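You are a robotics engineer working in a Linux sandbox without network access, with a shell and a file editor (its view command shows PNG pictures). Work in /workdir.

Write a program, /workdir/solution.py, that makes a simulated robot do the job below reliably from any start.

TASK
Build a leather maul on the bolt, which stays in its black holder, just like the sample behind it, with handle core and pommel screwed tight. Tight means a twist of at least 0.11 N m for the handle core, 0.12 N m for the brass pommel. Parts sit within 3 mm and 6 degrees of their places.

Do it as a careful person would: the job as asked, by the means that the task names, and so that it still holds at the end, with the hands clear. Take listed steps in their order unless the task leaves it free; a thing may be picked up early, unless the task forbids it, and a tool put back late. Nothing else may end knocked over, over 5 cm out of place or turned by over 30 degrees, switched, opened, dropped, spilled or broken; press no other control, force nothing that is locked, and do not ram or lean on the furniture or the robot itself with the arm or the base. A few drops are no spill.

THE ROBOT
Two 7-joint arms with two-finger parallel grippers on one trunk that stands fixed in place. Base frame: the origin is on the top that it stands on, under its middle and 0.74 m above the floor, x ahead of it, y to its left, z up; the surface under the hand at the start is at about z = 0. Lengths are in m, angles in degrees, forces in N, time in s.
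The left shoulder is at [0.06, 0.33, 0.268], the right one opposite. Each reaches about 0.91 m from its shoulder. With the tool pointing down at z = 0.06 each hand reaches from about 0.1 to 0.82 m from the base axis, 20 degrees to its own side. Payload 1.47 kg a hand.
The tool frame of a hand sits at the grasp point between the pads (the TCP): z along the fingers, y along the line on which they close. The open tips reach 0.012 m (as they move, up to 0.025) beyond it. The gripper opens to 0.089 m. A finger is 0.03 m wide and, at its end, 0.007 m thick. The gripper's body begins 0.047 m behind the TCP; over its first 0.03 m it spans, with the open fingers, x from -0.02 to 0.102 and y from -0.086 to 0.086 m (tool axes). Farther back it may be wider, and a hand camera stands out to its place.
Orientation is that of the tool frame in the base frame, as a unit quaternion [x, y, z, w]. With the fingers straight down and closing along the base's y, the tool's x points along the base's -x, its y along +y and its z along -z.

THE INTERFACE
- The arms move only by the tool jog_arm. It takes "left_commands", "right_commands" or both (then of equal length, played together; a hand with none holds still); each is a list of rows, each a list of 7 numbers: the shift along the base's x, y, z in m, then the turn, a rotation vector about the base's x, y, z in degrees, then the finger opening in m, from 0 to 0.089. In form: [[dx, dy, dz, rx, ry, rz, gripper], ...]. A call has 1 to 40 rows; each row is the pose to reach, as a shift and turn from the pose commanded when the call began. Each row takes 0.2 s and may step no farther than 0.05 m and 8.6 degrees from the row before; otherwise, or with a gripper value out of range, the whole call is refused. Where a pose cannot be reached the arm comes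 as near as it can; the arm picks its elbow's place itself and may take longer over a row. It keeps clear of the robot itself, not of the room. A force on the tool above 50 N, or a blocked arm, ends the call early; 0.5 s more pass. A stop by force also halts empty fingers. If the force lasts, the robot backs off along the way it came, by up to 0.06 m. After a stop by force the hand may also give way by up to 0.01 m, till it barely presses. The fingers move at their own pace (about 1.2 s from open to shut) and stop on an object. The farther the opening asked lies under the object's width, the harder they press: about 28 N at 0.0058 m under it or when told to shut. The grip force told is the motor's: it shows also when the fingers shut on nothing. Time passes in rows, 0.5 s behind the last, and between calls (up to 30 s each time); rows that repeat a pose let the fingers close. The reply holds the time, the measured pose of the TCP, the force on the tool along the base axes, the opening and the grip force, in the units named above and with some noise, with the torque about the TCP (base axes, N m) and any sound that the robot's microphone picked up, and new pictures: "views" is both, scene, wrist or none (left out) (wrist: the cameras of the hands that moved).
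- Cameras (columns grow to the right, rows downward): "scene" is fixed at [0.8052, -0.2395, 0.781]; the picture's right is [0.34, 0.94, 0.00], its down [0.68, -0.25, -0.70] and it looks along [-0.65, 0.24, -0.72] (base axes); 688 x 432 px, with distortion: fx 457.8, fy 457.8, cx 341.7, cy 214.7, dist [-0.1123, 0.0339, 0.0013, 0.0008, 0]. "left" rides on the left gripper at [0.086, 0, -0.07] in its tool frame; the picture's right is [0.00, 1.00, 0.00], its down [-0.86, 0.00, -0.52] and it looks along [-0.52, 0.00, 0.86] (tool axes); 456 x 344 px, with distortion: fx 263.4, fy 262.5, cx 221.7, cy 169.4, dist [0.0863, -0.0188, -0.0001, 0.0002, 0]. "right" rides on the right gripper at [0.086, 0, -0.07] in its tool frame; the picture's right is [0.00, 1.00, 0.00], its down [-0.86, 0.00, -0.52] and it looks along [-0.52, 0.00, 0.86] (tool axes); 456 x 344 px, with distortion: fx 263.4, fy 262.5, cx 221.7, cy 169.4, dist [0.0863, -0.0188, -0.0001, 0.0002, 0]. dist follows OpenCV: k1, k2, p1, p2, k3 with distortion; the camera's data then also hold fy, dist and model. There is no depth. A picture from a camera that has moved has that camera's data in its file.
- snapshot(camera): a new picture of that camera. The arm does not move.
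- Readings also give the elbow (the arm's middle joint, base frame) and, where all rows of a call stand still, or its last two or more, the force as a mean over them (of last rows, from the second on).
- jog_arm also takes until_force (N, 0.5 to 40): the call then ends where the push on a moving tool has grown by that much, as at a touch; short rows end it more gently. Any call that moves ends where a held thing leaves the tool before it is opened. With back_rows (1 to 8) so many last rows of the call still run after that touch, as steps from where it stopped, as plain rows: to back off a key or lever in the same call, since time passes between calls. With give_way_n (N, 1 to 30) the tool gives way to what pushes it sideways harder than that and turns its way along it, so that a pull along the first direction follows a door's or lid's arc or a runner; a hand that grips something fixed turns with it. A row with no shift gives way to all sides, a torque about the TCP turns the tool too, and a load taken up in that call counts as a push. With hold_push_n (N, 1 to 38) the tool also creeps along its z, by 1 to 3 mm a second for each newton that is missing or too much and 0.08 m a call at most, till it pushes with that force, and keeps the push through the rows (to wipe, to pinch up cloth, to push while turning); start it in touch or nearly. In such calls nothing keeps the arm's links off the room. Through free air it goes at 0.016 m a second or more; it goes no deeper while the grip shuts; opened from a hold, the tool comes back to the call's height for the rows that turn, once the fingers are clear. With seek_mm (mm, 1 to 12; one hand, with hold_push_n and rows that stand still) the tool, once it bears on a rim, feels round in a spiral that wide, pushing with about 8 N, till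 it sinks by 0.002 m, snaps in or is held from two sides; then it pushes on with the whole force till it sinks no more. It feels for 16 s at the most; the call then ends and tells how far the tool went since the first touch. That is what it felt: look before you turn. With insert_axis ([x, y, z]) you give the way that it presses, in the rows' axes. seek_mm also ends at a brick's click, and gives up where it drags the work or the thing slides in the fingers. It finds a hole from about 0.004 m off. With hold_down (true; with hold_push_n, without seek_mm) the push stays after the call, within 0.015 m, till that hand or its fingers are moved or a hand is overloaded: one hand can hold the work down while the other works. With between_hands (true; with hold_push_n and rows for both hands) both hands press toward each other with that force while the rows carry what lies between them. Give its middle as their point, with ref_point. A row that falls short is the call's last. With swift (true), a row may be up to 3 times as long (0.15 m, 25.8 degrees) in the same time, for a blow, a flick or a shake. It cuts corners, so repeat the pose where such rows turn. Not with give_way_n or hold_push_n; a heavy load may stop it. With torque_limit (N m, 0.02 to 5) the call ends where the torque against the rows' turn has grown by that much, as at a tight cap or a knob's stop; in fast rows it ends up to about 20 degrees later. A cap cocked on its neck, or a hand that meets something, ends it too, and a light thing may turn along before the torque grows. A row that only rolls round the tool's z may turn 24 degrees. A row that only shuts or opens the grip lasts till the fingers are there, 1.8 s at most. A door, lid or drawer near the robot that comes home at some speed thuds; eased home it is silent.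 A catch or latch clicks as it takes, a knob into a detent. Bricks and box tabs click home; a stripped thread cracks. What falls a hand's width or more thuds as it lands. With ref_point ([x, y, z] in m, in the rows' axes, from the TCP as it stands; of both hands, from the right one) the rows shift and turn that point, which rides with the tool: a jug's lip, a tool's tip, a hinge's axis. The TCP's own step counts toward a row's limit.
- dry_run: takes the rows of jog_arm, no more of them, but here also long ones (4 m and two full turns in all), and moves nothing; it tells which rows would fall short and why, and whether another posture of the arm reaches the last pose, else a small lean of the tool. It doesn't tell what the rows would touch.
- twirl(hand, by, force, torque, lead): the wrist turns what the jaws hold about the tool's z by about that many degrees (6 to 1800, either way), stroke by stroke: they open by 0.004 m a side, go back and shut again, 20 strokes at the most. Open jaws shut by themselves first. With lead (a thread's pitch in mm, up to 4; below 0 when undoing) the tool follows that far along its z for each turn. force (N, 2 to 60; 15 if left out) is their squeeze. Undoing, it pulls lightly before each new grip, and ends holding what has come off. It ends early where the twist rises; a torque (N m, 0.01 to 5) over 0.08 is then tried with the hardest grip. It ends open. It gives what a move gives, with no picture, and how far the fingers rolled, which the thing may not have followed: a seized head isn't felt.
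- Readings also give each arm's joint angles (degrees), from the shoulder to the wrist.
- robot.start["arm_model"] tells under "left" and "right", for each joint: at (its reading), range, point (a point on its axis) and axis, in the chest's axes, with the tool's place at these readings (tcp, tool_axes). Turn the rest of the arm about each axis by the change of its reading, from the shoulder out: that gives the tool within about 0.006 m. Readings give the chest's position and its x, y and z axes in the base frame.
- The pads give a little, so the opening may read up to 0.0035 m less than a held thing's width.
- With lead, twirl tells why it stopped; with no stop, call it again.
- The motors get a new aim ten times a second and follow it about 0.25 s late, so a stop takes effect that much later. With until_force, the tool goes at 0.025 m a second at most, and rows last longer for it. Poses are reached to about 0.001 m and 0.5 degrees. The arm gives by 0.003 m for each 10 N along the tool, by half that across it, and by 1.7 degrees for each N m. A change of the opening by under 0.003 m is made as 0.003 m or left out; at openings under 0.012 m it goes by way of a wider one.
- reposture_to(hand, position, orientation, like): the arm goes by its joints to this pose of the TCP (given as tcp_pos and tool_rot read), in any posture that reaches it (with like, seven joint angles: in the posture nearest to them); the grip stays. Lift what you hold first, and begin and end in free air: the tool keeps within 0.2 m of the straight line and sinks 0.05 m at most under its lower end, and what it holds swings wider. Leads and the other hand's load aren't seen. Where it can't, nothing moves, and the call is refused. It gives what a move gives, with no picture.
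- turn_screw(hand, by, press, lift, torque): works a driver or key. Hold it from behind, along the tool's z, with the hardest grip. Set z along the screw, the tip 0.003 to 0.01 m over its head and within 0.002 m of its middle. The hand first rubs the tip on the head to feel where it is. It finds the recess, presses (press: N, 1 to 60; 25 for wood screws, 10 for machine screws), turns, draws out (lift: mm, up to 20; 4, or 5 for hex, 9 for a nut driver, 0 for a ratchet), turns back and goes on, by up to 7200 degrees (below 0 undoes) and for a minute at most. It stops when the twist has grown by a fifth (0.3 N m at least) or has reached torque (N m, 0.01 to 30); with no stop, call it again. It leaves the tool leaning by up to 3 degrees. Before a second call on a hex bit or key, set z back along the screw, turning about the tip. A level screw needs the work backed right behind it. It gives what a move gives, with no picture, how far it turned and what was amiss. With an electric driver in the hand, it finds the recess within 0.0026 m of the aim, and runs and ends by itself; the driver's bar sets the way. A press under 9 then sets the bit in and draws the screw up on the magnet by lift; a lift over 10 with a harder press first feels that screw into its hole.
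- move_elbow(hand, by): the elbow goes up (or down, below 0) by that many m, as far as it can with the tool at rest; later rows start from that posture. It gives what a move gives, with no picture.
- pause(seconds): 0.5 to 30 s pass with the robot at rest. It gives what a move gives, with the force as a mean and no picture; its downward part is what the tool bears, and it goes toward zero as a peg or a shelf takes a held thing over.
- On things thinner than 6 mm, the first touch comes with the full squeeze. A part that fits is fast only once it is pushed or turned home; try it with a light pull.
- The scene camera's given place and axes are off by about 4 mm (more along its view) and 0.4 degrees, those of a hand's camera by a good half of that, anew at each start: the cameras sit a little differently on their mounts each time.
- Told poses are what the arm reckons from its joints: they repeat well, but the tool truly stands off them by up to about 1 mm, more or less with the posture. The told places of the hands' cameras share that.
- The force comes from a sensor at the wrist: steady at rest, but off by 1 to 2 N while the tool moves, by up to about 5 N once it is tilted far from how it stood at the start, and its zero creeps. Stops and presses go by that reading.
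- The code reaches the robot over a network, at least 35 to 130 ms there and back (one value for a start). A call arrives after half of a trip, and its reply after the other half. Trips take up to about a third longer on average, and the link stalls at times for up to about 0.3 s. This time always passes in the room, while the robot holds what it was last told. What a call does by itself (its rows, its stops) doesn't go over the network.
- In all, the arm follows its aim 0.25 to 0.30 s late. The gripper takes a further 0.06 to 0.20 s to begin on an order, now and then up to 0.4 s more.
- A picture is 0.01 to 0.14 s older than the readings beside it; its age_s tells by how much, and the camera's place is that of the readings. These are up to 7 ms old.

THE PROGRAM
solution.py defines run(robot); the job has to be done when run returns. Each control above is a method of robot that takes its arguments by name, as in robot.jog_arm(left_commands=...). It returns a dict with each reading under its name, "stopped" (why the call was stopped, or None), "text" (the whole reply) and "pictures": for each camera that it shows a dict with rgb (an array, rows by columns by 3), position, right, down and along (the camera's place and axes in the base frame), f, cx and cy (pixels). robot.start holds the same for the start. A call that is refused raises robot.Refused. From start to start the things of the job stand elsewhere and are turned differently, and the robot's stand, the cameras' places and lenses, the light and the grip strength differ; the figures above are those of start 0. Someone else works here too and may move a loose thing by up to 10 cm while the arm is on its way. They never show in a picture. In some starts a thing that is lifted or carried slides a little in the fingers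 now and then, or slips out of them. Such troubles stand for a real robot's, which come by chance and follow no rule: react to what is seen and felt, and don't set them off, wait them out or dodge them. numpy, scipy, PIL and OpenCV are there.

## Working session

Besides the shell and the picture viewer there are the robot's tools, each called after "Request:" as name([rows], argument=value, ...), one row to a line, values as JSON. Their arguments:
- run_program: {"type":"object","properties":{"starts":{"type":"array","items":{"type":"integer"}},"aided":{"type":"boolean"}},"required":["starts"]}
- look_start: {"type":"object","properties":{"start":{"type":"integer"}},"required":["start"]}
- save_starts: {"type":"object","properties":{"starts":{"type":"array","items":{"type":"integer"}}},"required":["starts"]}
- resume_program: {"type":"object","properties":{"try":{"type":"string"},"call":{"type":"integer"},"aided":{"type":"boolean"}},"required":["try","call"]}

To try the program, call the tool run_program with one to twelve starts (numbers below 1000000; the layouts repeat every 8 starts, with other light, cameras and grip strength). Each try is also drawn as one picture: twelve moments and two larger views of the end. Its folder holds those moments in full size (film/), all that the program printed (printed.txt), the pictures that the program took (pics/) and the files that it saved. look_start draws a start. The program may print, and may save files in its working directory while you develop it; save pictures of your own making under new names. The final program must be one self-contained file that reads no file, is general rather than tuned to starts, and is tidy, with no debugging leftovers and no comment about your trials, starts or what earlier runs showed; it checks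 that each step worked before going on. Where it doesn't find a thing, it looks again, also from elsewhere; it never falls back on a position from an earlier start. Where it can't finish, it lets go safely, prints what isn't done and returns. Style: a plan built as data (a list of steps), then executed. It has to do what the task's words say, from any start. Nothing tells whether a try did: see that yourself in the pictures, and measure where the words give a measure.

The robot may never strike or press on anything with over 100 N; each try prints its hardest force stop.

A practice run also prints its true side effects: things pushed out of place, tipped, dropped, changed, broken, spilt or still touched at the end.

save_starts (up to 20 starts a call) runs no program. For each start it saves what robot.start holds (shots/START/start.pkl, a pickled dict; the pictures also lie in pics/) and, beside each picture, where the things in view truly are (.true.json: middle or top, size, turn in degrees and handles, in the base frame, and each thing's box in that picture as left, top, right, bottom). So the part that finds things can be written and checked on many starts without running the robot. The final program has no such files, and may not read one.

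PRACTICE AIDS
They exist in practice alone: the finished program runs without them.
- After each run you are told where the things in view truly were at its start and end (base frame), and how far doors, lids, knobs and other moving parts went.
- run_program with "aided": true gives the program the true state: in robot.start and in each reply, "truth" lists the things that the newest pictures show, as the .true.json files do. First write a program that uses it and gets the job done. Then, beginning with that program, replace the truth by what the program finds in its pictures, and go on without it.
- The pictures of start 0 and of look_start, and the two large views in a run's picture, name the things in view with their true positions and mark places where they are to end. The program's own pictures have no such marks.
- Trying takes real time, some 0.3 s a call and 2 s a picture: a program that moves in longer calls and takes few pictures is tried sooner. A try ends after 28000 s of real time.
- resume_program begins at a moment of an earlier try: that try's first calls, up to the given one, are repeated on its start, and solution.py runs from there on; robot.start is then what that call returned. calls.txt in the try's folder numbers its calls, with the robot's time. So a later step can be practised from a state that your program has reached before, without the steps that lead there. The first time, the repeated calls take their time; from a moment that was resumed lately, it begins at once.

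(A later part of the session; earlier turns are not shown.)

```bash
cd /workdir && cat src/x_drop.py src/z_dev.py; for s in 7 8 5; do echo "== $s"; grep -n -E "note|odd|##|found|grasp" runs/042_start$s/dbg.txt | cut -c1-220 | head -70; done
```

```text
_SEEN = set()
def _odd(job):
    try:
        t = job.rig.state.get("truth") or []
        if isinstance(t, dict): t = t.get("things", [x for v in t.values() if isinstance(v, (list, dict)) for x in (v["things"] if isinstance(v, dict) else v)])
        out = []
        for th in t:
            m = th["centre"]
            if (th.get("tilt", 0) > 3 or th["foot_top_z"][0] > 0.002) and np.hypot(m[0] - job.bolt["left"][0], m[1]) > 0.01 and m[2] < 0.05:
                k = (th["name"], *(np.array(m) * 1000).round().tolist(), "tilt", th.get("tilt"))
                if k not in _SEEN: _SEEN.add(k); out.append(k)
        return out
    except Exception as e:
        return repr(e) + str(job.rig.state.get("truth"))[:200]
_lph = Job.look_past_hold
def _lph2(self, hand):
    v = _lph(self, hand)
    o = _odd(self) if self.surveyed else None
    if o: dbg("  odd", o)
    return v
Job.look_past_hold = _lph2
_note = Job.note
def _note2(self, part, keep=()):
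    dbg("  note", part.name, part.foot * 1000, (part.up * 100).round(), "replacing", [p.name for p in self.parts if p.near(part.foot) and p not in keep]); _note(self, part, keep)
Job.note = _note2
def _drop(job, name, rng, kind):
    job.fetch(name)
    hold, rig = job.hold, job.rig
    r = hold.shape.radius
    for _ in range(60):
        way = round_about(36)[rng.integers(36)]
        if kind == "holder":
            b = job.bolt["left"] * [1, 1, 0]
            edge = np.array([0.045, 0.055, 1.0]); p = way / np.max(np.abs(way) / edge)
            place, top, what = b + p + unit(p) * r * rng.uniform(0.0, 0.7), 0.008, "holder"
        else:
            cands = [p for p in job.parts if not p.fallen and p.name != POMMEL and (p.name == CORE) == (kind == "core") and 0.08 < p.foot[0] < 0.42 and abs(p.foot[1]) < 0.3]
            if not cands: kind = "part"; continue
            o = cands[rng.integers(len(cands))]
            d = r + 0.012 if kind == "core" else rng.uniform(0.3, 0.9) * o.shape.radius if kind == "top" else o.shape.radius + r * rng.uniform(0.1, 0.7)
            place, top, what = o.foot + way * d, o.shape.height, o.name
        h = 0.004 if rng.random() < 0.7 else rng.uniform(0.03, 0.12)
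        tilt = 0
        if kind == "topple": place, h, tilt = o.foot + way * rng.uniform(0.05, 0.11), 0.02, 35
        yaws = YAWS if not tilt else [np.degrees(np.arctan2(way[1], way[0])) + rng.uniform(-15, 15)]
        reach = job.reach(hold.hand, place + (top + h) * UP, hold.foot, tilt, (0.02, 0.135), hand_spheres(width_of(hold.shape) + PLAY), yaws=yaws)
        if reach and reach.clearance > 0.002: break
    else:
        raise Failed("no drop place")
    job.travel(reach); rig.follow(hold.hand, reach.postures[1:2]); rig.move(hold.hand, reach.pos, reach.axes, until_force=5)
    job.let_go(); job.back_out(reach)
    _STATES[_N[0]] = _state(job)
    print("DROP %s on %s (%s) at %s from %.0f call %d" % (name, what, kind, (place[:2] * 1000).round(), h * 1000, _N[0]))
def _experiment(robot):
    job = Job(robot)
    rng = np.random.default_rng(int(abs(robot.start["left_tcp_pos"][0]) * 1e4) + int(robot.start["pictures"]["scene"]["rgb"].sum() % 1000))
    job.attempt(Job.survey)
    for name in HEAD[:int(rng.integers(0, 3))]: job.attempt(Job.thread, name)
    for kind in ["part", "top", "core", "topple", "part", "holder"]:
        names = [p.name for p in job.parts if p.name != CORE and not p.fallen]
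        name = job.hold.name if job.hold and rng.random() < 0.3 else names[rng.integers(len(names))]
        if kind == "topple": name = CORE
        try:
            job.attempt(_drop, name, rng, kind)
            n0 = _N[0]
            job.attempt(Job.fetch, name)
            print("  OK in %d calls; surplus %s" % (_N[0] - n0, {n: job.surplus(n) for n in SHAPES if job.surplus(n)}))
        except Failed as f:
            print("  FAILED", f)
            job.parts = [p for p in job.parts if not p.fallen]
    job.attempt(Job.empty_hands)


# ---- development wrapper (not part of the final program)
import pickle as _pk, time as _time, traceback as _tb, builtins as _bi
np.set_printoptions(precision=1, suppress=True, linewidth=200)
_f = open("dbg.txt", "w")
def dbg(*a): _f.write(" ".join(map(str, a)) + "\n"); _f.flush()
def print(*a): dbg("##", *a); _bi.print(*a)
_N = [0]; _T0 = _time.time(); _views = []
_call = Rig.call
def _logged(self, control, **k):
    _N[0] += 1
    try: r = _call(self, control, **k)
    except Exception as e:
        dbg(_N[0], control, "EXC", e, np.array(k.get("position", [0])) * 1000, np.round(k.get("like", [0]))); raise
    if control == "snapshot": dbg(_N[0], "snap", k["camera"]); return r
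    h = k.get("hand") or ("left" if "left_commands" in k else "right")
    ex = {a: b for a, b in k.items() if a not in ("hand", "position", "orientation", "like") and not a.endswith("commands")}
    if "like" in k: ex["dq"] = int(np.abs(self.joints(h) - k["like"]).max())
    if h + "_commands" in k: c = k[h + "_commands"]; ex["n"] = len(c); ex["d"] = (np.array(c[-1]) * [1e3, 1e3, 1e3, 1, 1, 1, 1e3]).round(1).tolist()
    dbg(_N[0], "%.1f" % self.state["time_s"], control[:5], h[0], self.pos(h) * 1000, self.joints(h).round().astype(int), "F", self.read(h, "wrist_force"), "T", (self.read(h, "ft_torque") * 1000).round().astype(int), "g %.1f/%.0f" % (self.gap(h) * 1000, self.read(h, "gripper_force")), str(ex).replace("'", ""), r or "")
    extra = [l for l in self.state["text"].split("\n") if not l.startswith(("left_", "right_", "time_s", "chest")) and l.strip()]
    if extra and (r or control not in ("reposture_to",) and (len(ex) > 3 or control != "jog_arm") or any(not l.startswith(("left joints allow", "right joints allow")) for l in extra)): dbg("     >", " | ".join(extra)[:500])
    return r
Rig.call = _logged
_ERR = []
def _track(name):
    f = getattr(Rig, name)
    def g(self, hand, *a, **k):
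        r = f(self, hand, *a, **k)
        _ERR.append((name, hand, _N[0], self.pos(hand) - self.aim[hand][0], Rotation.from_matrix(self.axes(hand) @ self.aim[hand][1].T).as_rotvec(degrees=True), r, dict(k)))
        return r
    setattr(Rig, name, g)
_track("jog"); _track("follow")
_twist = Rig.twist
def _twist2(self, *a):
    r = _twist(self, *a); dbg("  twist %.0f" % (r * 1000)); return r
Rig.twist = _twist2
_slide = slide_between
def slide_between(*a):
    r = _slide(*a); dbg("  slide", r); return r
_look = Rig.look
def _look2(self, hand):
    v = _look(self, hand); v.n = _N[0]
    j = _JOB[0]
    _views.append(dict(n=_N[0], hand=hand, pic=dict(self.state["pictures"][hand], position=v.told_pos), gap=self.gap(hand), mount=self.mount[hand], wood=v.wood, pos=self.pos(hand), axes=self.axes(hand),
                       hold=None if j.hold is None else dict(vars(j.hold), seen=None), built=list(j.built), bolt=dict(j.bolt), fixtures=j.fixtures(), parts=[(p.name, p.foot) for p in j.parts], by=_tb.extract_stack()[-2].name))
    return v
Rig.look = _look2
_JOB = [None]; _STATES = {}
def _state(j):
    return dict(ups=[p.up.tolist() for p in j.parts], parts=[(p.name, p.foot.tolist(), p.weight) for p in j.parts], built=list(j.built), washers=j.washers, bolt={h: b.tolist() for h, b in j.bolt.items()},
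                sample=None if j.sample is None else j.sample.tolist(), mount={h: m.tolist() for h, m in j.rig.mount.items()}, wood={h: None if m is None else m.tolist() for h, m in j.rig.wood.items()},
                opening=dict(j.rig.opening), strays={h: [np.mean(s, axis=0).tolist()] * 20 if s else [] for h, s in j.rig.strays.items()}, hold=None if j.hold is None else {k: (v.tolist() if isinstance(v, np.ndarray) else v) for k, v in vars(j.hold).items() if k != 'seen'})
_init = Job.__init__
def _init2(self, robot):
    _init(self, robot); _JOB[0] = self
Job.__init__ = _init2
def _wrap(name):
    f = getattr(Job, name)
    def g(self, *a, **k):
        if name in ("thread", "screw", "inspect", "tighten", "search"):
            _STATES[_N[0]] = _state(self)
            dbg("=====", name, *a, "after call", _N[0], "real %.0f" % (_time.time() - _T0))
        r = f(self, *a, **k)
        if name == "plan_grasp": dbg("  grasp", r[0].name, r[0].foot[:2] * 1000, r[1].hand, "tilt", r[1].tilt, "clear %.0f" % (r[1].clearance * 1000), r[1].postures[0].round().astype(int))
        if name == "see_held": dbg("  held", (r - self.hold.foot) * 1000)
        if name == "search": dbg("  found", [(p.name, (p.foot * 1000).round().tolist(), p.up.round(2).tolist()) for p in self.named(a[0])])
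        if name == "free_spot": dbg("  spot", r[0] * 1000, "tilt", r[1].tilt, "standing", standing_tilt(self.hold.up), "clear %.0f" % (r[1].clearance * 1000))
        if name == "stack_lead": dbg("  lead %.2f" % r)
        if name == "lower": dbg("  above %.1f" % (r * 1000))
        if name == "survey":
            dbg("  bolt", {h: b * 1000 for h, b in self.bolt.items()}, "sample", self.sample * 1000, [w[:3] for w in self.washers])
            dbg("  parts", "; ".join("%s %d %d w%.1f" % (p.name, *p.foot[:2] * 1000, p.weight) for p in self.parts))
        return r
    setattr(Job, name, g)
    PLAN[:] = [(w, g if act is f else act, *rest) for w, act, *rest in PLAN]
for _n in ("thread", "screw", "inspect", "plan_grasp", "survey", "see_held", "lower", "tighten", "search", "free_spot", "stack_lead"):
    if hasattr(Job, _n): _wrap(_n)
def _restore(robot, S):
    j = Job(robot); A = np.array
    j.parts = [Part(n, A(f), A(u), [Sighting(None, n, A(f), w)]) for (n, f, w), u in zip(S["parts"], S.get("ups", [UP] * 30))]
    j.built, j.washers, j.bolt, j.sample, j.surveyed = S["built"], S["washers"], {h: A(b) for h, b in S["bolt"].items()}, A(S["sample"]), True
    j.rig.mount = {h: A(m) for h, m in S["mount"].items()}; j.rig.wood = {h: A(m) for h, m in S["wood"].items()}; j.rig.opening = S["opening"]; j.rig.strays = S.get("strays", j.rig.strays)
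    if S["hold"]: j.hold = Hold(**{k: (A(v) if isinstance(v, list) else v) for k, v in S["hold"].items() if k not in ("tilt", "seen")})
    return j
_run = run
def run(robot):
    try:
        if "_experiment" in globals(): _experiment(robot)
        else: _run(robot)
    except Exception:
        dbg(_tb.format_exc()); _bi.print(_tb.format_exc()[-600:])
    finally:
        if _JOB[0]: _STATES[_N[0]] = _state(_JOB[0])
        _pk.dump(_ERR, open("err.pkl", "wb")); _pk.dump(_views, open("views.pkl", "wb")); _pk.dump(_STATES, open("states.pkl", "wb"))
        dbg("end real %.0f" % (_time.time() - _T0))
== 7
46:  grasp brass plate [ 197.7 -220. ] left tilt 0 clear 20 [ 76  34   0 105   0  41 -24]
70:  grasp brown washer [465.5 130.4] left tilt 0 clear 20 [ 26  17   0 133   0  30 -24]
74:  note black washer [387.5 192.4   0. ] [  0.   0. 100.] replacing ['black washer']
75:## the brown washer, or something near it, is not where it was; trying again
76:  grasp brown washer [469.8 137.1] left tilt 0 clear 20 [ 25  18   0 132   0  30 -25]
94:## DROP brown washer on 42 mm rawhide disc (part) at [ 252. -157.] from 4 call 81
99:  odd [('leather washer', 250.0, -161.0, 11.0, 'tilt', 27)]
102:  note brown washer [ 250.7 -158.     8. ] [-10. -43.  90.] replacing []
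103:  found [('brown washer', [251.0, -158.0, 8.0], [-0.1, -0.43, 0.9]), ('brown washer', [302.0, 356.0, 0.0], [0.0, 0.0, 1.0]), ('brown washer', [383.0, 318.0, 0.0], [0.0, 0.0, 1.0]), ('brown washer', [270.0, 243.0, 0.0
104:  grasp brown washer [ 250.7 -158. ] left tilt -20 clear 12 [ 33  26  32 131   0  12 138]
131:  note brown washer [ 358.8 -124.     0. ] [  0.   0. 100.] replacing []
134:  found [('brown washer', [359.0, -124.0, 0.0], [0.0, 0.0, 1.0]), ('brown washer', [302.0, 356.0, 0.0], [0.0, 0.0, 1.0]), ('brown washer', [383.0, 318.0, 0.0], [0.0, 0.0, 1.0]), ('brown washer', [270.0, 243.0, 0.0], 
135:  grasp brown washer [ 358.6 -124. ] left tilt 0 clear 20 [ 32  34  27 110 -22  41  62]
146:##   OK in 40 calls; surplus {}
155:  note brown washer [ 360. -120.    0.] [  0.   0. 100.] replacing []
158:  grasp steel spacer [ 297.5 -283. ] left tilt 0 clear 20 [69 51  0 76  0 54 64]
177:## DROP steel spacer on 42 mm rawhide disc (top) at [ 247. -139.] from 4 call 148
181:  odd [('steel spacer', 241.0, -142.0, 15.0, 'tilt', 37)]
184:  note steel spacer [ 241.9 -140.5    9.5] [-45. -32.  84.] replacing []
185:  found [('steel spacer', [242.0, -140.0, 9.0], [-0.45, -0.32, 0.84])]
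186:  grasp steel spacer [ 241.9 -140.5] right tilt -20 clear 10 [101  -4 -57 154   0  48   9]
218:  note steel spacer [ 290.9 -219.4    0. ] [  0.   0. 100.] replacing []
221:  found [('steel spacer', [291.0, -219.0, 0.0], [0.0, 0.0, 1.0])]
222:  grasp steel spacer [ 290.8 -219.1] right tilt 0 clear 20 [ 26 -13   0 172   0  21  41]
233:##   OK in 45 calls; surplus {}
242:  note steel spacer [ 290. -220.    0.] [  0.   0. 100.] replacing []
245:  grasp black washer [387.5 192.6] right tilt 0 clear 20 [58 42  0 90  0 47 38]
258:##   FAILED no drop place
266:  note black washer [350. 200.   0.] [  0.   0. 100.] replacing []
269:  grasp handle core [ 101.5 -184.6] left tilt 0 clear 20 [ 85  18   0 116   0  45  20]
295:## DROP handle core on brown washer (topple) at [ 327. -166.] from 20 call 246
302:  note handle core [276.8 -93.2  18.7] [ 71.  69. -10.] replacing []
303:  found [('handle core', [277.0, -93.0, 19.0], [0.71, 0.69, -0.1])]
304:##   FAILED the handle core is out of reach
311:  note handle core [276.8 -93.3  18.7] [ 71.  69. -10.] replacing []
312:  found [('handle core', [277.0, -93.0, 19.0], [0.71, 0.69, -0.1])]
313:  grasp red washer [198.4  71.3] left tilt 0 clear 20 [ 62  -6   0 165   0  21  52]
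333:## DROP red washer on brown washer (part) at [ 332. -116.] from 4 call 275
337:  odd [('leather washer', 332.0, -116.0, 10.0, 'tilt', 20)]
338:  note red washer [ 330.3 -116.1    0. ] [  0.   0. 100.] replacing []
341:  found [('red washer', [330.0, -116.0, 0.0], [0.0, 0.0, 1.0]), ('red washer', [416.0, 255.0, 0.0], [0.0, 0.0, 1.0])]
342:  grasp brown washer [ 359.1 -113.4] left tilt 0 clear 11 [ 56  29   0 113   0  38  61]
360:  note brown washer [170. -90.   0.] [  0.   0. 100.] replacing []
363:  grasp red washer [ 330.3 -115.8] left tilt 0 clear 19 [ 59  27   0 117   0  36  39]
366:## the red washer, or something near it, is not where it was; trying again
367:  grasp red washer [ 324.3 -118.3] left tilt 0 clear 17 [ 59  27   0 117   0  36  29]
378:##   OK in 34 calls; surplus {}
386:  note red washer [ 380. -110.    0.] [  0.   0. 100.] replacing []
389:  grasp black washer [353.5 194.3] left tilt 0 clear 20 [ 25  -1   0 159   0  22  30]
393:  note black washer [347.8 201.1   0. ] [  0.   0. 100.] replacing ['black washer']
394:## the black washer, or something near it, is not where it was; trying again
395:  grasp black washer [347.8 201.1] left tilt 0 clear 20 [ 24  -2   0 161   0  22  29]
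413:## DROP black washer on holder (holder) at [304.  63.] from 4 call 337
418:  note black washer [302.6  65.    0. ] [  0.   0. 100.] replacing []
421:  found [('black washer', [303.0, 65.0, 0.0], [0.0, 0.0, 1.0]), ('black washer', [161.0, 208.0, 0.0], [0.0, 0.0, 1.0])]
422:  grasp black washer [302.6  65. ] left tilt 40 clear 10 [ 122  -42 -105  162    0    7  -92]
442:  note black washer [350. 200.   0.] [  0.   0. 100.] replacing []
445:  grasp black washer [350. 200.] left tilt 0 clear 20 [ 24  -2   0 160   0  22 -96]
457:##   OK in 35 calls; surplus {}
466:  note black washer [350. 200.   0.] [  0.   0. 100.] replacing []
== 8
47:  grasp brass plate [ 240.3 -314.4] left tilt 0 clear 20 [ 74  53   0  71   0  56 -61]
74:  grasp 58 mm rawhide disc [ 234.5 -114.1] left tilt 0 clear 20 [ 69  21   0 127   0  32 -56]
98:  grasp steel spacer [ 351.2 -320.5] left tilt 0 clear 20 [ 66  67   0  45   0  68 -74]
120:## DROP steel spacer on tan washer (part) at [375.  40.] from 100 call 103
125:  odd [('steel spacer', 375.0, 40.0, 10.0, 'tilt', 18)]
126:  note steel spacer [374.2  40.3   0. ] [  0.   0. 100.] replacing []
129:  found [('steel spacer', [371.0, 40.0, 0.0], [0.0, 0.0, 1.0])]
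130:  grasp steel spacer [371.   40.2] left tilt 0 clear 12 [ 43  14   0 138   0  28  93]
135:  note steel spacer [372.8  38.7   4.9] [23. 24. 94.] replacing ['steel spacer']
138:## the steel spacer does not lie as was thought; trying again
139:  grasp steel spacer [372.8  38.7] left tilt 0 clear 12 [ 43  13   0 138   0  29  89]
157:  note steel spacer [ 400. -170.    0.] [  0.   0. 100.] replacing []
160:  grasp steel spacer [ 400. -170.] left tilt 0 clear 20 [56 40  0 94  0 46  1]
172:##   OK in 40 calls; surplus {}
181:## DROP steel spacer on 54 mm rawhide disc (top) at [124. -77.] from 36 call 151
185:  odd [('steel spacer', 121.0, -70.0, 14.0, 'tilt', 34)]
189:  note steel spacer [122.4 -71.9  11.7] [-35.  47.  81.] replacing []
190:  found [('steel spacer', [122.0, -72.0, 12.0], [-0.35, 0.47, 0.81])]
191:  grasp steel spacer [122.4 -71.9] left tilt -30 clear 9 [-89 -27 163 114  19  70   9]
205:## the steel spacer has slipped out of the fingers; trying again
210:  odd [('steel spacer', 116.0, -66.0, 12.0, 'tilt', 26)]
214:  note steel spacer [118.4 -67.7   9.5] [-32.  32.  89.] replacing []
215:  found [('steel spacer', [118.0, -68.0, 9.0], [-0.32, 0.32, 0.89])]
216:  grasp steel spacer [118.4 -67.7] left tilt -40 clear 10 [ 42  38  34 108   0  75  32]
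239:  note steel spacer [ 304.3 -189.5    0. ] [  0.   0. 100.] replacing []
243:  found [('steel spacer', [304.0, -190.0, 0.0], [0.0, 0.0, 1.0])]
244:  grasp steel spacer [ 304.3 -189.5] left tilt 0 clear 20 [ 65  35   0 103   0  42  55]
255:##   OK in 56 calls; surplus {}
264:  note steel spacer [ 310. -190.    0.] [  0.   0. 100.] replacing []
267:  grasp tan washer [354.4  20.4] left tilt 0 clear 20 [ 46  14   0 138   0  28  56]
286:## DROP tan washer on black washer (part) at [343. 106.] from 4 call 233
291:  odd [('leather washer', 344.0, 102.0, 11.0, 'tilt', 25)]
292:  note tan washer [343.  101.5   0. ] [  0.   0. 100.] replacing ['black washer']
295:  note black washer [338.8 125.    0. ] [  0.   0. 100.] replacing ['tan washer']
296:  note tan washer [344.1 104.1   8. ] [  8. -40.  91.] replacing []
297:  found [('tan washer', [344.0, 104.0, 8.0], [0.08, -0.4, 0.91]), ('tan washer', [137.0, 2.0, 0.0], [0.0, 0.0, 1.0]), ('tan washer', [150.0, 245.0, 0.0], [0.0, 0.0, 1.0])]
298:  grasp tan washer [344.1 104.1] left tilt -10 clear 10 [ 82   9 -40 144   0  37 -36]
315:## the left arm was stopped (left hand): the held thing left the tool; the commanded pose is now the measured one; trying again
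317:## the tan washer has slipped out of the fingers; trying again
323:  note tan washer [402.1  71.3   0. ] [  0.   0. 100.] replacing []
328:  found [('tan washer', [402.0, 71.0, 0.0], [0.0, 0.0, 1.0]), ('tan washer', [137.0, 2.0, 0.0], [0.0, 0.0, 1.0]), ('tan washer', [149.0, 246.0, 0.0], [0.0, 0.0, 1.0])]
329:  grasp tan washer [401.8  71.4] left tilt 0 clear 20 [ 37  14   0 138   0  28  57]
341:##   OK in 39 calls; surplus {}
349:  note tan washer [400.  50.   0.] [  0.   0. 100.] replacing []
352:  grasp handle core [  61.7 -134.9] left tilt 0 clear 20 [ 90  10   0 128   0  42  50]
373:## DROP handle core on tan washer (topple) at [145.  90.] from 20 call 300
379:  note tan washer [129.7 -12.2   0. ] [  0.   0. 100.] replacing ['tan washer']
382:  note handle core [168.6  45.8  18.7] [ -3. -99. -10.] replacing []
383:  found [('handle core', [169.0, 46.0, 19.0], [-0.03, -0.99, -0.1])]
384:##   FAILED the handle core is out of reach
397:  note handle core [168.9  46.   18.7] [ -3. -99. -10.] replacing []
398:  found [('handle core', [169.0, 46.0, 19.0], [-0.03, -0.99, -0.1])]
399:  grasp tan washer [130.1 -11.8] right tilt 0 clear 8 [ 79  -1   0 160   0  22  49]
422:339 reposture_to EXC reposture_to was refused: it found no way there; nothing moved [ 419.5 -143.9  162. ] [ 141.   17. -116.  136.   19.   53.  127.]
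427:## reposture_to was refused: it found no way there; nothing moved; trying again
436:  note tan washer [ 400. -220.    0.] [  0.   0. 100.] replacing []
439:  grasp tan washer [ 400. -220.] right tilt 0 clear 20 [ 118  -21 -106  150  -41   31  148]
457:## DROP tan washer on black washer (part) at [330. 142.] from 4 call 368
464:  note tan washer [329.2 143.1   7.5] [-18.  37.  91.] replacing []
465:  found [('tan washer', [329.0, 143.0, 8.0], [-0.18, 0.37, 0.91]), ('tan washer', [401.0, 50.0, 0.0], [0.0, 0.0, 1.0]), ('tan washer', [150.0, 245.0, 0.0], [0.0, 0.0, 1.0])]
466:  grasp tan washer [329.2 143.1] right tilt -20 clear 12 [ 86  40 -24  96   0  59 -51]
487:  note tan washer [ 400. -160.    0.] [  0.   0. 100.] replacing []
490:  grasp tan washer [ 400. -160.] left tilt 0 clear 20 [55 39  0 97  0 45  0]
507:##   OK in 41 calls; surplus {}
515:## DROP tan washer on holder (holder) at [272.  48.] from 4 call 416
520:  note tan washer [271.8  48.    0. ] [  0.   0. 100.] replacing []
523:  note tan washer [270.8  47.8   4.1] [33.  6. 94.] replacing ['tan washer']
524:  found [('tan washer', [271.0, 48.0, 4.0], [0.33, 0.06, 0.94]), ('tan washer', [400.0, 50.0, 0.0], [0.0, 0.0, 1.0]), ('tan washer', [150.0, 245.0, 0.0], [0.0, 0.0, 1.0])]
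525:  grasp tan washer [270.8  47.8] right tilt -10 clear 7 [ 78  19 -21 128  21  43  31]
542:437 reposture_to EXC reposture_to was refused: it found no way there; nothing moved [ 443.  -130.6  167.6] [119.   9. -90. 127.  -0.  57. 114.]
== 5
46:  grasp brass plate [ 308.9 -315.6] left tilt 0 clear 20 [ 69  60   0  60   0  61 -66]
75:  grasp 58 mm rawhide disc [ 284.8 -131.5] left tilt 0 clear 20 [ 64  27   0 119   0  35 -61]
99:  grasp brown washer [409.7 173. ] right tilt 0 clear 20 [55 42  0 92  0 47  0]
122:## DROP brown washer on red washer (part) at [330. 219.] from 4 call 106
127:  odd [('leather washer', 330.0, 217.0, 10.0, 'tilt', 22)]
128:  note brown washer [328.9 216.4   0. ] [  0.   0. 100.] replacing []
132:  note brown washer [329.4 219.8   5.9] [  6. -42.  91.] replacing ['brown washer']
133:  found [('brown washer', [329.0, 220.0, 6.0], [0.06, -0.42, 0.91]), ('brown washer', [263.0, 330.0, 0.0], [0.0, 0.0, 1.0]), ('brown washer', [421.0, 265.0, 0.0], [0.0, 0.0, 1.0]), ('brown washer', [153.0, 117.0, 0.0
134:  grasp brown washer [329.4 219.8] right tilt -20 clear 11 [ 75  57 -13  63   0  78 -33]
159:  note brown washer [389.7 179.5   0. ] [  0.   0. 100.] replacing []
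163:  found [('brown washer', [390.0, 180.0, 0.0], [0.0, 0.0, 1.0]), ('brown washer', [264.0, 331.0, 0.0], [0.0, 0.0, 1.0]), ('brown washer', [423.0, 264.0, 0.0], [0.0, 0.0, 1.0]), ('brown washer', [153.0, 117.0, 0.0], [
164:  grasp brown washer [389.7 180.1] right tilt 0 clear 20 [57 41  0 93  0 46 57]
175:##   OK in 41 calls; surplus {}
184:## DROP brown washer on tan washer (top) at [119.  46.] from 4 call 155
188:  odd [('leather washer', 119.0, 46.0, 14.0, 'tilt', 0)]
189:  note brown washer [114.9  44.2   0. ] [  0.   0. 100.] replacing ['tan washer']
193:  note brown washer [119.   45.2   8. ] [ -0.   5. 100.] replacing ['brown washer']
194:  found [('brown washer', [119.0, 45.0, 8.0], [-0.0, 0.05, 1.0]), ('brown washer', [264.0, 331.0, 0.0], [0.0, 0.0, 1.0]), ('brown washer', [422.0, 265.0, 0.0], [0.0, 0.0, 1.0]), ('brown washer', [154.0, 116.0, 0.0], 
195:  grasp brown washer [119.   45.2] right tilt 0 clear 16 [  5  23  72 145 -41  34 131]
216:  note brown washer [ 240. -160.    0.] [  0.   0. 100.] replacing []
219:  grasp brown washer [ 240. -160.] right tilt 0 clear 20 [-112   17  148  173  -23   23  128]
230:##   OK in 36 calls; surplus {'tan washer': -1}
238:## DROP brown washer on handle core (core) at [106. -58.] from 81 call 198
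242:  odd [('leather washer', 106.0, -55.0, 11.0, 'tilt', 23)]
243:  note tan washer [117.3  52.8   0. ] [  0.   0. 100.] replacing []
247:  note brown washer [105.7 -57.5   4.1] [ 2. 41. 91.] replacing []
248:  found [('brown washer', [106.0, -57.0, 4.0], [0.02, 0.41, 0.91]), ('brown washer', [264.0, 331.0, 0.0], [0.0, 0.0, 1.0]), ('brown washer', [422.0, 265.0, 0.0], [0.0, 0.0, 1.0]), ('brown washer', [154.0, 118.0, 0.0]
249:  grasp brown washer [105.7 -57.5] right tilt 10 clear 4 [ -26   27  100  158  -41   46 -156]
258:## the brown washer is no longer where it was; trying again
269:  note brown washer [105.7 -57.5   4.1] [ 2. 40. 92.] replacing []
270:  found [('brown washer', [106.0, -58.0, 4.0], [0.02, 0.4, 0.92]), ('brown washer', [264.0, 331.0, 0.0], [0.0, 0.0, 1.0]), ('brown washer', [422.0, 265.0, 0.0], [0.0, 0.0, 1.0]), ('brown washer', [154.0, 117.0, 0.0],
271:  grasp brown washer [105.7 -57.5] right tilt 0 clear 3 [ -39   21  109  164  -43   30 -157]
280:## the brown washer is no longer where it was; trying again
290:  note brown washer [105.7 -57.6   4.1] [ 1. 40. 91.] replacing []
291:  found [('brown washer', [106.0, -58.0, 4.0], [0.01, 0.4, 0.91]), ('brown washer', [264.0, 331.0, 0.0], [0.0, 0.0, 1.0]), ('brown washer', [422.0, 265.0, 0.0], [0.0, 0.0, 1.0]), ('brown washer', [154.0, 117.0, 0.0],
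292:  grasp brown washer [105.7 -57.6] left tilt 10 clear 4 [ 11  16  65 150 -41  17  21]
314:## the brown washer is no longer where it was; trying again
323:  note brown washer [105.4 -56.1   4.1] [ 1. 41. 91.] replacing []
324:  found [('brown washer', [105.0, -56.0, 4.0], [0.01, 0.41, 0.91]), ('brown washer', [264.0, 331.0, 0.0], [0.0, 0.0, 1.0]), ('brown washer', [422.0, 265.0, 0.0], [0.0, 0.0, 1.0]), ('brown washer', [154.0, 118.0, 0.0]
325:  grasp brown washer [105.4 -56.1] left tilt 0 clear 3 [  8  23  71 145 -41  34  22]
334:## the brown washer is no longer where it was; trying again
343:  note brown washer [105.3 -56.2   4.1] [ 6. 41. 91.] replacing []
344:  found [('brown washer', [105.0, -56.0, 4.0], [0.06, 0.41, 0.91]), ('brown washer', [264.0, 331.0, 0.0], [0.0, 0.0, 1.0]), ('brown washer', [422.0, 265.0, 0.0], [0.0, 0.0, 1.0]), ('brown washer', [154.0, 118.0, 0.0]
345:##   FAILED the brown washer is out of reach
346:  grasp handle core [108.5 -85. ] right tilt 0 clear 20 [ 79 -33   0 170   0  43  -1]
377:## DROP handle core on 42 mm rawhide disc (topple) at [ 473. -166.] from 20 call 309
382:  note brown washer [106.2 -51.    0. ] [  0.   0. 100.] replacing []
385:  note handle core [372.4 -54.3  18.7] [-61. -79. -10.] replacing []
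386:  found [('handle core', [372.0, -54.0, 19.0], [-0.61, -0.79, -0.1])]
387:  grasp handle core [372.4 -54.3] left tilt -30 clear 20 [102  43 -40 105   0  55 -62]
414:  note handle core [ 310. -140.    0.] [  0.   0. 100.] replacing []
417:  grasp handle core [ 310. -140.] right tilt 0 clear 20 [ 37 -17   0 159   0  38  -3]
436:##   OK in 50 calls; surplus {}
444:  note handle core [ 310. -140.    0.] [  0.   0. 100.] replacing []
447:  grasp steel spacer [ 402.  -333.2] right tilt 0 clear 20 [  93  -20 -101  153  -42   30   -6]
467:## DROP steel spacer on brown washer (part) at [172. 113.] from 119 call 386
471:  odd [('steel spacer', 179.0, 113.0, 10.0, 'tilt', 18)]
472:  note steel spacer [178.2 113.2   0. ] [  0.   0. 100.] replacing []
475:  note steel spacer [177.2 113.5   4.9] [31. -8. 95.] replacing ['steel spacer']
476:  found [('steel spacer', [177.0, 113.0, 5.0], [0.31, -0.08, 0.95])]
477:  grasp steel spacer [177.2 113.5] right tilt 0 clear 10 [ 75  18   0 131   0  31  90]
496:  note steel spacer [400. 180.   0.] [  0.   0. 100.] replacing []
499:  grasp steel spacer [400. 180.] right tilt 0 clear 20 [56 42  0 91  0 47 21]
510:##   OK in 32 calls; surplus {}
518:  note steel spacer [400. 180.   0.] [  0.   0. 100.] replacing []
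521:  grasp 46 mm rawhide disc [463.4 -35.9] right tilt 0 clear 20 [ 36  24   0 122   0  34  21]
539:## DROP 46 mm rawhide disc on holder (holder) at [229. -12.] from 106 call 443
543:  odd [('small rawhide disc', 155.0, -18.0, 7.0, 'tilt', 180)]
544:  note 50 mm rawhide disc [155.8 -18.5   0. ] [  0.   0. 100.] replacing []
547:  note 46 mm rawhide disc [155.6 -18.5  14. ] [   0.    0. -100.] replacing ['50 mm rawhide disc']
```

```bash
cd /workdir && cat src/c_find.py; sed -n 1,120p src/b_vis.py
```

```text
def brass_things(view, area=BENCH):
    """Places (x, y) on the bench where the picture shows a patch of brass."""
    grid = bench_grid(0.008, 0.002, area)
    near = np.linalg.norm(grid - view.pos, axis=2) < 2.4 * view.pos[2]
    share = cv2.GaussianBlur((view.brass(grid) * near).astype(np.float32), None, 5.0)
    return grid[(share == maximum_filter(share, 21)) & (share > 0.35)][:, :2]


def tint_misfit(tint, material):
    usual, spread = TINTS[material]
    return np.linalg.norm((tint - usual) / spread)


def tint_on_bench(view, foot):
    """The tint of what lies at `foot`; None where the bench doesn't show round it."""
    top = view.colour(circles(foot, [0.0095, 0.0115, 0.0135], 0.010))
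    colours, seen = view.sample(circles(foot, [0.036, 0.044, 0.052], 0.0))
    bench = view.tint(colours[seen])
    bench = bench[np.hypot(bench[:, 0], bench[:, 2]) < 0.1]
    if top is None or len(bench) < max(0.35 * seen.sum(), 12):
        return None
    return view.tint(top) - [0, np.median(bench[:, 1]), 0]


@dataclass(eq=False)
class Sighting:
    view: View
    name: str
    foot: np.ndarray
    score: float


def bare(view, foot):
    """Whether the picture shows nothing but bench at the place, from steeply enough to look into a bore."""
    colours, seen = view.sample(circles(foot, [0.002, 0.006, 0.011], 0.010))
    tint, steep = view.tint(colours.mean(axis=1)), np.linalg.norm(foot - view.pos) < 1.5 * view.pos[2]
    return steep and seen.all() and np.abs(tint[:, ::2]).max() < 0.035 and np.ptp(tint[:, 1]) < 0.2


def domed(view, foot):
    """Whether brass shows in the middle, as on the pommel, and not the core's steel rod."""
    return view.brass(circles(foot, [0.002, 0.004], 0.016)).mean() > 0.35


def identify(view, place, names, reaches=(3, 2, 1.5, 1.5)):
    """Which of the named parts lies at the place, if any."""
    tint = tint_on_bench(view, np.append(place, 0.0))
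    best, fits = None, {}
    for name in names if tint is not None else ():
        shape = SHAPES[name]
        misfit = tint_misfit(tint, shape.material)
        if misfit > 4.5:
            continue
        if shape.profile not in fits:
            fits[shape.profile] = fit_shape([view], shape, [*place, 0.0], reaches=reaches)
        fit = fits[shape.profile]
        if not shape.bore and domed(view, fit.foot) != (name == POMMEL):
            continue
        score = fit.score - 0.03 * misfit
        if fit.seen > 0.6 and fit.score > 0.45 and (best is None or score > best.score):
            best = Sighting(view, name, fit.foot, score)
    return best


def fallen_poses(shape):
    """The ways that a part may lie, other than upright on the bench: the height of its foot, and its axis."""
    poses = [(0.0, way * np.cos(shape.slope) - UP * np.sin(shape.slope)) for way in round_about(48)]
    if not shape.rod:
        propped = [(0.009, UP), (0.014, UP)] + [(0.0, way * np.sin(lean) + UP * np.cos(lean))
                                                for lean in np.radians([15, 30]) for way in round_about(10)]
        poses += propped + [(height, -up) for height, up in [(0.0, UP), *propped] if shape.flips]
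    return [(height + shape.rest_height(up[2]), up) for height, up in poses]


def clear_of(pillars, places):
    """Which of the places are outside the pillars, leaving out those so low that a part may lie on them."""
    return pillar_gaps(places * [1, 1, 0] + 0.010 * UP, np.zeros(len(places)), pillars).min(axis=1) > 0


def fallen_guesses(view, shape, pillars, area):
    """The feet and axes at which a fallen part's edges would best run along the picture's."""
    grain, places = view.grain(), bench_grid(0.0, 0.003, area)
    places = places[view.sample(places + 0.015 * UP)[1] & (np.linalg.norm(places - view.pos, axis=2) < 0.55)]
    places = places[clear_of(pillars, places)]
    tiles = (places // 0.08) @ [100, 1, 0]
    guesses = []
    for tile in np.unique(tiles):
        middle = places[tiles == tile].mean(axis=0)
        shifts = places[tiles == tile] - middle
        for height, up in fallen_poses(shape):
            points, _, along = outline(view, shape, middle + height * UP, up)[:, ::3]
            along = unit(view.project(points + 1e-4 * along) - view.project(points)) @ [1, 1j]
            pixels = np.round(view.project(points + shifts[:, None])).astype(int)
            column, row = np.clip(pixels, 0, np.array(grain.shape[::-1]) - 1).T
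            scores = -np.real(np.conj(along ** 2) @ grain[row, column]) / len(points)
            guesses.append((scores.max(), middle + shifts[np.argmax(scores)] + height * UP, up))
    return [guess[1:] for guess in sorted(guesses, key=lambda guess: -guess[0])[:60]]


def sight_fallen(view, name, pillars, area):
    """Where, clear of the pillars, the picture may show the named part on its side, upside down or propped up."""
    fits = [fit_shape([view], SHAPES[name], foot, up, reaches=(4, 3, 2, 1.5))
            for foot, up in fallen_guesses(view, SHAPES[name], pillars, area)]
    fits = sorted((fit for fit in fits if fit.seen > 0.7 and fit.score > 0.45), key=lambda fit: -fit.score)
    return [Part(name, fit.foot, fit.up) for fit in fits[:12]]


def sight_parts(view, area=BENCH):
    """All parts that the picture shows within the area."""
    found = []
    for place in brass_things(view, area):
        behind_rod = place + 0.007 * unit(place - view.pos[:2])
        found += [identify(view, place, (CORE, POMMEL, PLATE), (6, 4, 3, 2, 1.5)),
                  identify(view, behind_rod, (CORE,), (6, 4, 3, 2, 1.5))]
    for place, radius in round_things(view, area):
        names = [name for name, shape in SHAPES.items()
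                 if shape.bore and abs(shape.profile[-1][0] - radius) < 0.0035]
        found.append(identify(view, place, names))
    kept = []
    for sighting in sorted(filter(None, found), key=lambda s: -s.score):
        if all(np.linalg.norm(sighting.foot - other.foot) > 0.025 for other in kept):
            kept.append(sighting)
    return kept


@dataclass(eq=False)
class Part:
    name: str
    foot: np.ndarray
    up: np.ndarray = field(default_factory=UP.copy)
    sightings: list = field(default_factory=list)
    moved: bool = False

    @property
    def shape(self):
        return SHAPES[self.name]

    @property
    def fallen(self):
        return self.up[2] < LEVEL or self.foot[2] > 0.004

    def near(self, place):
        """Whether it takes up the room of a part that stands or lies at the place."""
        return np.hypot(*(self.foot - place)[:2]) < 0.025

    def rests_on(self, other):
        return self.fallen and np.hypot(*(self.foot - other.foot)[:2]) < self.shape.radius + other.shape.radius

    def fit(self, views, **options):
        return fit_shape(views, self.shape, self.foot, self.up, **options)

    def fit_anyhow(self, views):
        """Its pose in several pictures: resting as was thought, unless another height or tilt fits clearly better."""
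        free = self.fit(views, reaches=WIDE_SEARCH, ways=np.eye(3), spins=np.eye(3))
        free.score -= 0.05 if -0.002 < free.foot[2] - self.shape.rest_height(free.up[2]) < 0.018 else 1.0
        return max(self.fit(views), free, key=lambda fit: fit.score)

    @property
    def weight(self):
        return sum(s.score for s in self.sightings if s.name == self.name)

    def add(self, sighting):
        self.sightings.append(sighting)
        self.foot = sighting.foot
        self.name = max(SHAPES, key=lambda name: sum(s.score for s in self.sightings if s.name == name))


def merge(sightings):
    """The parts that the sightings add up to."""
    parts = []
    for sighting in sorted(sightings, key=lambda s: -s.score):
        part = next((p for p in parts if p.near(sighting.foot)), None)
        if part is None:
            part = Part(sighting.name, sighting.foot)
            parts.append(part)
        part.add(sighting)
        part.foot = np.median([s.foot for s in part.sightings], axis=0)
    return parts


def slide_between(before, after, mask):
    """By how many pixels what the mask covers has slid between two pictures."""
    first, second = before.grain()[mask], after.grain()
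    return abs(max(range(-25, 26), key=lambda rows: np.vdot(first, np.roll(second, rows, axis=0)[mask]).real))


def face_match(view, top, shape):
    """How well the picture shows the top face of such a part at that place on the rod."""
    rim, radius = round_about(48), shape.profile[-1][0]
    toward = unit((view.pos - top) * [1, 1, 0])
    near, beside_rod = rim @ toward > 0, np.abs(rim @ np.cross(toward, UP)) * radius > 0.010
    scores = []
    for middle in top + np.vstack([0 * UP, 0.0006 * round_about(6), 0.0012 * round_about(12)]):
        edges = np.hstack([rim_edge(middle, UP, radius, rim[near | beside_rod]),
                           rim_edge(middle, UP, shape.bore or shape.rod[0], rim[near])])
        offsets, _, clear, seen = edge_offsets(view, edges, 1.5)
        scores.append(np.mean(clear * seen * np.exp(-0.5 * (offsets / 0.7) ** 2)))
    colours, _ = view.sample(top + np.multiply.outer([0.0105, 0.012, 0.0135], rim[near]))
    return max(scores) - 0.04 * tint_misfit(view.tint(np.median(colours, axis=(0, 1))), shape.material)


def find_holder(views):
    """Where the pictures show the bolt's bright head in the middle of a black boss, or None."""
    area, step = ((0.10, 0.42), (-0.20, 0.20)), 0.002
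    grid = bench_grid(SEAT, step, area)
    x, y = np.mgrid[-16:17, -16:17] * step
    head, boss = np.hypot(x, y) < 0.010, np.abs(np.hypot(x, y) - 0.024) < 0.007
    total = np.zeros(grid.shape[:2])
    for view in views:
        colours, seen = view.sample(grid)
        dark = ((view.tint(colours)[..., 1] < -0.45) & seen).astype(np.float32)
        light = seen - dark
        total += cv2.filter2D(dark, -1, boss / boss.sum()) ** 4 * cv2.filter2D(light, -1, head / head.sum())
    total = cv2.GaussianBlur(total, None, 1.5)
    return grid.reshape(-1, 3)[np.argmax(total)] * [1, 1, 0] if total.max() > 0.3 else None


def bolt_outline(view, top, up):
    return np.hstack([side_edges(view, top, up, BOLT_RADIUS, np.linspace(-0.060, -0.006, 16)),
                      rim_edge(top, up, BOLT_FLAT, round_about(24))])


def find_bolt(views, guess):
    """The middle of the bolt's top."""
    starts = [guess + [x, y, 0] for x in (-0.004, 0, 0.004) for y in (-0.004, 0, 0.004)]
    fits = [fit_outline(views, bolt_outline, [*start[:2], BOLT_TOP], (5, 3, 2)) for start in starts]
    return fit_outline(views, bolt_outline, max(fits, key=lambda f: f.score).foot, ways=np.eye(3))


def calibrate(marks):
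    """The camera's mount that brings marks, each a list of (view, place seen), to agree."""
    seen = [(i, view, view.project(place)) for i, mark in enumerate(marks) for view, place in mark]
    first = np.array([np.mean([place for _, place in mark], axis=0) for mark in marks])
    views = {id(view): view for _, view, _ in seen}.values()
    spread = np.repeat([0.002, np.radians(0.25)], 3)
    play = np.where(first[:, 2:] > 0.05, 0.003, [0.01, 0.01, 0.0003])

    def misfit(x):
        for view in views:
            view.remount(x[:6] * spread)
        places = first + x[6:].reshape(-1, 3) * play
        pixels = np.concatenate([view.project(places[i]) - pixel for i, view, pixel in seen]) / 0.5
        return np.concatenate([x, pixels / (1 + (pixels / 2) ** 2) ** 0.25])

    best = least_squares(misfit, np.zeros(6 + first.size), max_nfev=12).x
    misfit(best)
    return best[:6] * spread


def front_of(view, feet, radius, heights):
    """Points on the side of upright cylinders that faces the camera: (..., height, 3, 3)."""
    toward = unit((view.pos - feet) * [1, 1, 0])[..., None, None, :]
    aside = np.cross(UP, toward)
    angle = np.radians([-30.0, 0.0, 30.0])[:, None]
    return (feet[..., None, None, :] + np.asarray(heights)[:, None, None] * UP
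            + radius * (np.cos(angle) * toward + np.sin(angle) * aside))


def find_maul(view, area, height):
    """The foot of a finished maul's grip, found by the brass below and above it; or None."""
    length = BANDS * BAND
    brass = [-0.010, -0.0065, -0.003, length + 0.003, length + 0.006, length + 0.009]
    other = [-0.020, -0.017, 0.003, 0.007, length - 0.007, length - 0.003]
    feet = bench_grid(height, 0.003, area).reshape(-1, 3)
    share = view.brass(front_of(view, feet, 0.017, brass + other).reshape(-1, 36, 3))
    scores = (np.minimum(share[:, :9].mean(axis=1), share[:, 9:18].mean(axis=1))
              + share[:, :18].mean(axis=1) - share[:, 18:].mean(axis=1)) / 2
    return feet[scores > scores.max() - 0.05].mean(axis=0) if scores.max() > 0.6 else None


def grip_outline(view, foot, up):
    return side_edges(view, foot, up, 0.016, np.linspace(0.005, BANDS * BAND - 0.005, 16))


def read_grip(view, foot):
    """The washers of a grip, from its foot up, read where each band shows the most even colour."""
    heights = (np.arange(BANDS)[:, None] + np.linspace(0.1, 0.9, 7)) * BAND
    toward = unit((view.pos - foot) * [1, 1, 0])
    feet = foot + np.array([nearer * toward + higher * UP for nearer in np.linspace(-0.008, 0.008, 9)
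                            for higher in np.linspace(-0.003, 0.003, 7)])
    tints = view.tint(view.sample(front_of(view, feet, 0.016, heights.ravel()))[0])
    tints = tints.reshape(len(feet), *heights.shape, -1, 3)
    tints = np.median(tints[np.argmin(tints.var(axis=2).sum(axis=(1, 2, 3))), :, 2:-2], axis=(1, 2))
    return [min(WASHERS, key=lambda name: np.linalg.norm((tint - EDGE_TINTS[WASHERS[name].material])
                                                         * [1, 0.3, 0.3])) for tint in tints]

# --------------------------------------------------------------------------------------------
# The parts
# --------------------------------------------------------------------------------------------

@dataclass(frozen=True)
class Shape:
    """A turned part: (radius, height) from its foot up, its bore, and a rod on top."""
    material: str
    profile: tuple
    bore: float = 0.0
    rod: tuple = None

    @property
    def radius(self):
        return max(r for r, _ in self.profile)

    @property
    def height(self):
        return self.profile[-1][1]

    @property
    def slope(self):
        """How far (radians) its axis dips when it lies on its side."""
        far, length = self.rod or self.profile[1]
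        return np.arctan2(self.profile[0][0] - far, length)

    def rest_height(self, rise):
        """How high its foot is when it touches the bench with its axis rising that much (1 is upright)."""
        return max(r * np.sqrt(max(1 - rise ** 2, 0.0)) - z * rise for r, z in self.profile)

    @property
    def flips(self):
        """Whether it can rest upside down and is the wrong way round then."""
        return bool(self.slope) and not self.rod


def ring(material, foot, top, height, bore):
    return Shape(material, ((foot / 2, 0.0), (top / 2, height)), bore / 2)


BANDS, BAND = 11, 0.0095
PLATE, SPACER, CORE, POMMEL = "brass plate", "steel spacer", "handle core", "brass pommel"
DISCS = {f"{size} mm rawhide disc": ring("rawhide", size / 1000, (size - 4) / 1000, 0.014, 0.011)
         for size in (58, 54, 50, 46, 42)}
WASHERS = {f"{colour} washer": ring(colour, 0.032, 0.032, BAND, 0.015)
           for colour in ("black", "brown", "red", "tan")}
SHAPES = {
    PLATE: ring("brass", 0.048, 0.048, 0.008, 0.0115),
    SPACER: ring("steel", 0.038, 0.038, 0.008, 0.0115),
    CORE: Shape("brass", ((0.0188, 0.0), (0.016, 0.012)), rod=(0.007, 0.116)),
    POMMEL: Shape("brass", ((0.0162, 0.0), (0.0167, 0.012), (0.015, 0.014), (0.0117, 0.0154),
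                            (0.007, 0.0164), (0.0014, 0.0168))),
    **DISCS, **WASHERS,
}
HEAD = (PLATE, *DISCS, SPACER)
SEAT, BOLT_TOP, BOLT_RADIUS, BOLT_FLAT = 0.022, 0.1185, 0.005, 0.0038
BOSS = ring("black", 0.062, 0.062, SEAT, 0.020)
CORE_TOP, PITCH = 0.126, 0.0015
CORE_FOOT = SEAT + sum(SHAPES[name].height for name in HEAD)
GRIP_FOOT = CORE_FOOT + SHAPES[CORE].height
SAMPLE_GRIP_FOOT = GRIP_FOOT + 0.0025

# Redness, lightness and blueness against the bench (logarithms), and how much they vary.
TINTS = {
    "black": ((-0.09, -0.95, 0.20), (0.05, 0.28, 0.08)),
    "brown": ((0.21, -0.62, 0.02), (0.08, 0.25, 0.09)),
    "red": ((0.62, -0.68, 0.18), (0.15, 0.25, 0.08)),
    "tan": ((0.10, 0.10, -0.14), (0.05, 0.20, 0.07)),
    "rawhide": ((-0.04, 0.28, 0.05), (0.04, 0.16, 0.06)),
    "steel": ((-0.09, 0.15, 0.21), (0.04, 0.28, 0.06)),
    "brass": ((0.06, 0.05, -0.47), (0.09, 0.35, 0.15)),
}
EDGE_TINTS = {"black": (-0.03, -1.65, 0.11), "brown": (0.35, -1.31, -0.19),
              "red": (0.98, -1.53, 0.05), "tan": (0.16, -0.42, -0.26)}


# --------------------------------------------------------------------------------------------
# Seeing
# --------------------------------------------------------------------------------------------

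class View:
    """A hand camera's picture. `mount` corrects its told place and axes (camera axes)."""

    def __init__(self, picture, opening, mount, wood=None, stray=0.0):
        self.rgb = np.asarray(picture["rgb"], np.float32)
        self.focal = np.array([picture["f"], picture.get("fy", picture["f"])])
        self.centre = np.array([picture["cx"], picture["cy"]])
        self.dist = np.asarray(picture.get("dist", np.zeros(5)), float)
        self.told_pos = np.asarray(picture["position"], float) - stray
        self.told_axes = np.column_stack([picture[k] for k in ("right", "down", "along")])
        self.tool_axes = self.told_axes @ CAMERA_AXES.T
        self.tcp = self.told_pos - self.tool_axes @ CAMERA_PLACE
        self.remount(np.zeros(6))
        self.free = np.pad(np.ones(np.subtract(self.rgb.shape[:2], 4), np.float32), 2)
        self.mask_fingers(opening)
        self.remount(mount)
        self.wood = self.bench_colour() if wood is None else wood

    def bench_colour(self):
        colours, seen = self.sample(bench_grid(0.0, 0.005, ((0.05, 0.43), (-0.36, 0.36))))
        return np.median(colours[seen], axis=0)

    def tint(self, colours):
        ratio = np.log(np.maximum(colours, 4.0) / self.wood)
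        return ratio - ratio[..., 1:2] * [1, 0, 1]

    def brass(self, points):
        """How much like brass the points look, from 0 to 1."""
        colours, seen = self.sample(points)
        tint = self.tint(colours)
        return (np.clip((-tint[..., 2] - 0.18) / 0.2, 0, 1) * np.clip((0.4 - tint[..., 0]) / 0.15, 0, 1)
                * (tint[..., 1] > -1.2) * seen)

    def grain(self):
        """How clear the edge at each pixel is, and twice its angle, as a complex number."""
        down, right = np.gradient(cv2.GaussianBlur(np.sqrt(self.rgb + 10), None, 1.2), axis=(0, 1))
        slopes = right + 1j * down
        return np.sum(slopes ** 2, axis=2) / (np.sum(np.abs(slopes) ** 2, axis=2) + 0.15 ** 2) * self.free
```

```bash
cd /workdir && cat fake.py | head -40; cat t_g.py | head -50; cat edit.py
```

```text
# kinematics-only stand-in to test planning offline
exec(open('dev.py').read()); exec(open('src/d_rig.py').read()); exec(open('src/e_job.py').read())
class Fake:
    class Refused(Exception): pass
    def __init__(s,start):
        s.start=pickle.load(open(f'shots/{start}/start.pkl','rb')); s.st=dict(s.start); s.n=0
    def setq(s,h,q):
        p,R=forward(h,np.array(q)); s.st.update({h+'_joint angles':list(q),h+'_tcp_pos':p[0],h+'_tool_rot':Rotation.from_matrix(R[0]).as_quat(),'stopped':None}); return s.st
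    def reposture_to(s,hand,position,orientation,like): s.n+=1; return s.setq(hand,like)
    def jog_arm(s,**k):
        h='left' if 'left_commands' in k else 'right'; s.st[h+'_finger_gap']=k[h+'_commands'][-1][-1]; return s.st
exec(open('dev.py').read())
import collections
A=collections.defaultdict(list)
for s in range(8):
    V,P=pickle.load(open(f'tmp/Q{s}.pkl','rb'))
    for h,t,v in V:
        if t==3:
            t0=time.time();foot=find_maul(v,((-0.08,0.2),(-0.3,0.3))); n,ti=read_grip(v,foot); print(s,h,foot,''.join(x[:2]+' ' for x in n),'%.1f'%(time.time()-t0))
            for k,x in zip('black tan brown brown red tan red brown brown tan black'.split(),ti): A[k].append(x)
    out=collections.defaultdict(list)
    for h,t,v in V:
        for p in brass_things(v):
            x=identify(v,p,(CORE,POMMEL,PLATE),(6,4,3,2,1.5))
            if x: out[x.name].append('(%d,%d)%.2f'%(*x.foot[:2]*1000,x.score))
    if s in (1,5):
      for k in out: print('   ',k,*out[k])
for k in A: print(k,np.mean(A[k],0),np.std(A[k],0),np.min(A[k],0),np.max(A[k],0))
import glob
files={f:open(f).read() for f in sorted(glob.glob('src/[a-e]_*.py'))}
def rep(a,b):
    hits=[f for f,s in files.items() if a in s]
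    if not (len(hits)==1 and files[hits[0]].count(a)==1): print('NO MATCH',hits,a[:200]); return
    files[hits[0]]=files[hits[0]].replace(a,b)
def save():
    for f,s in files.items(): open(f,'w').write(s)
```

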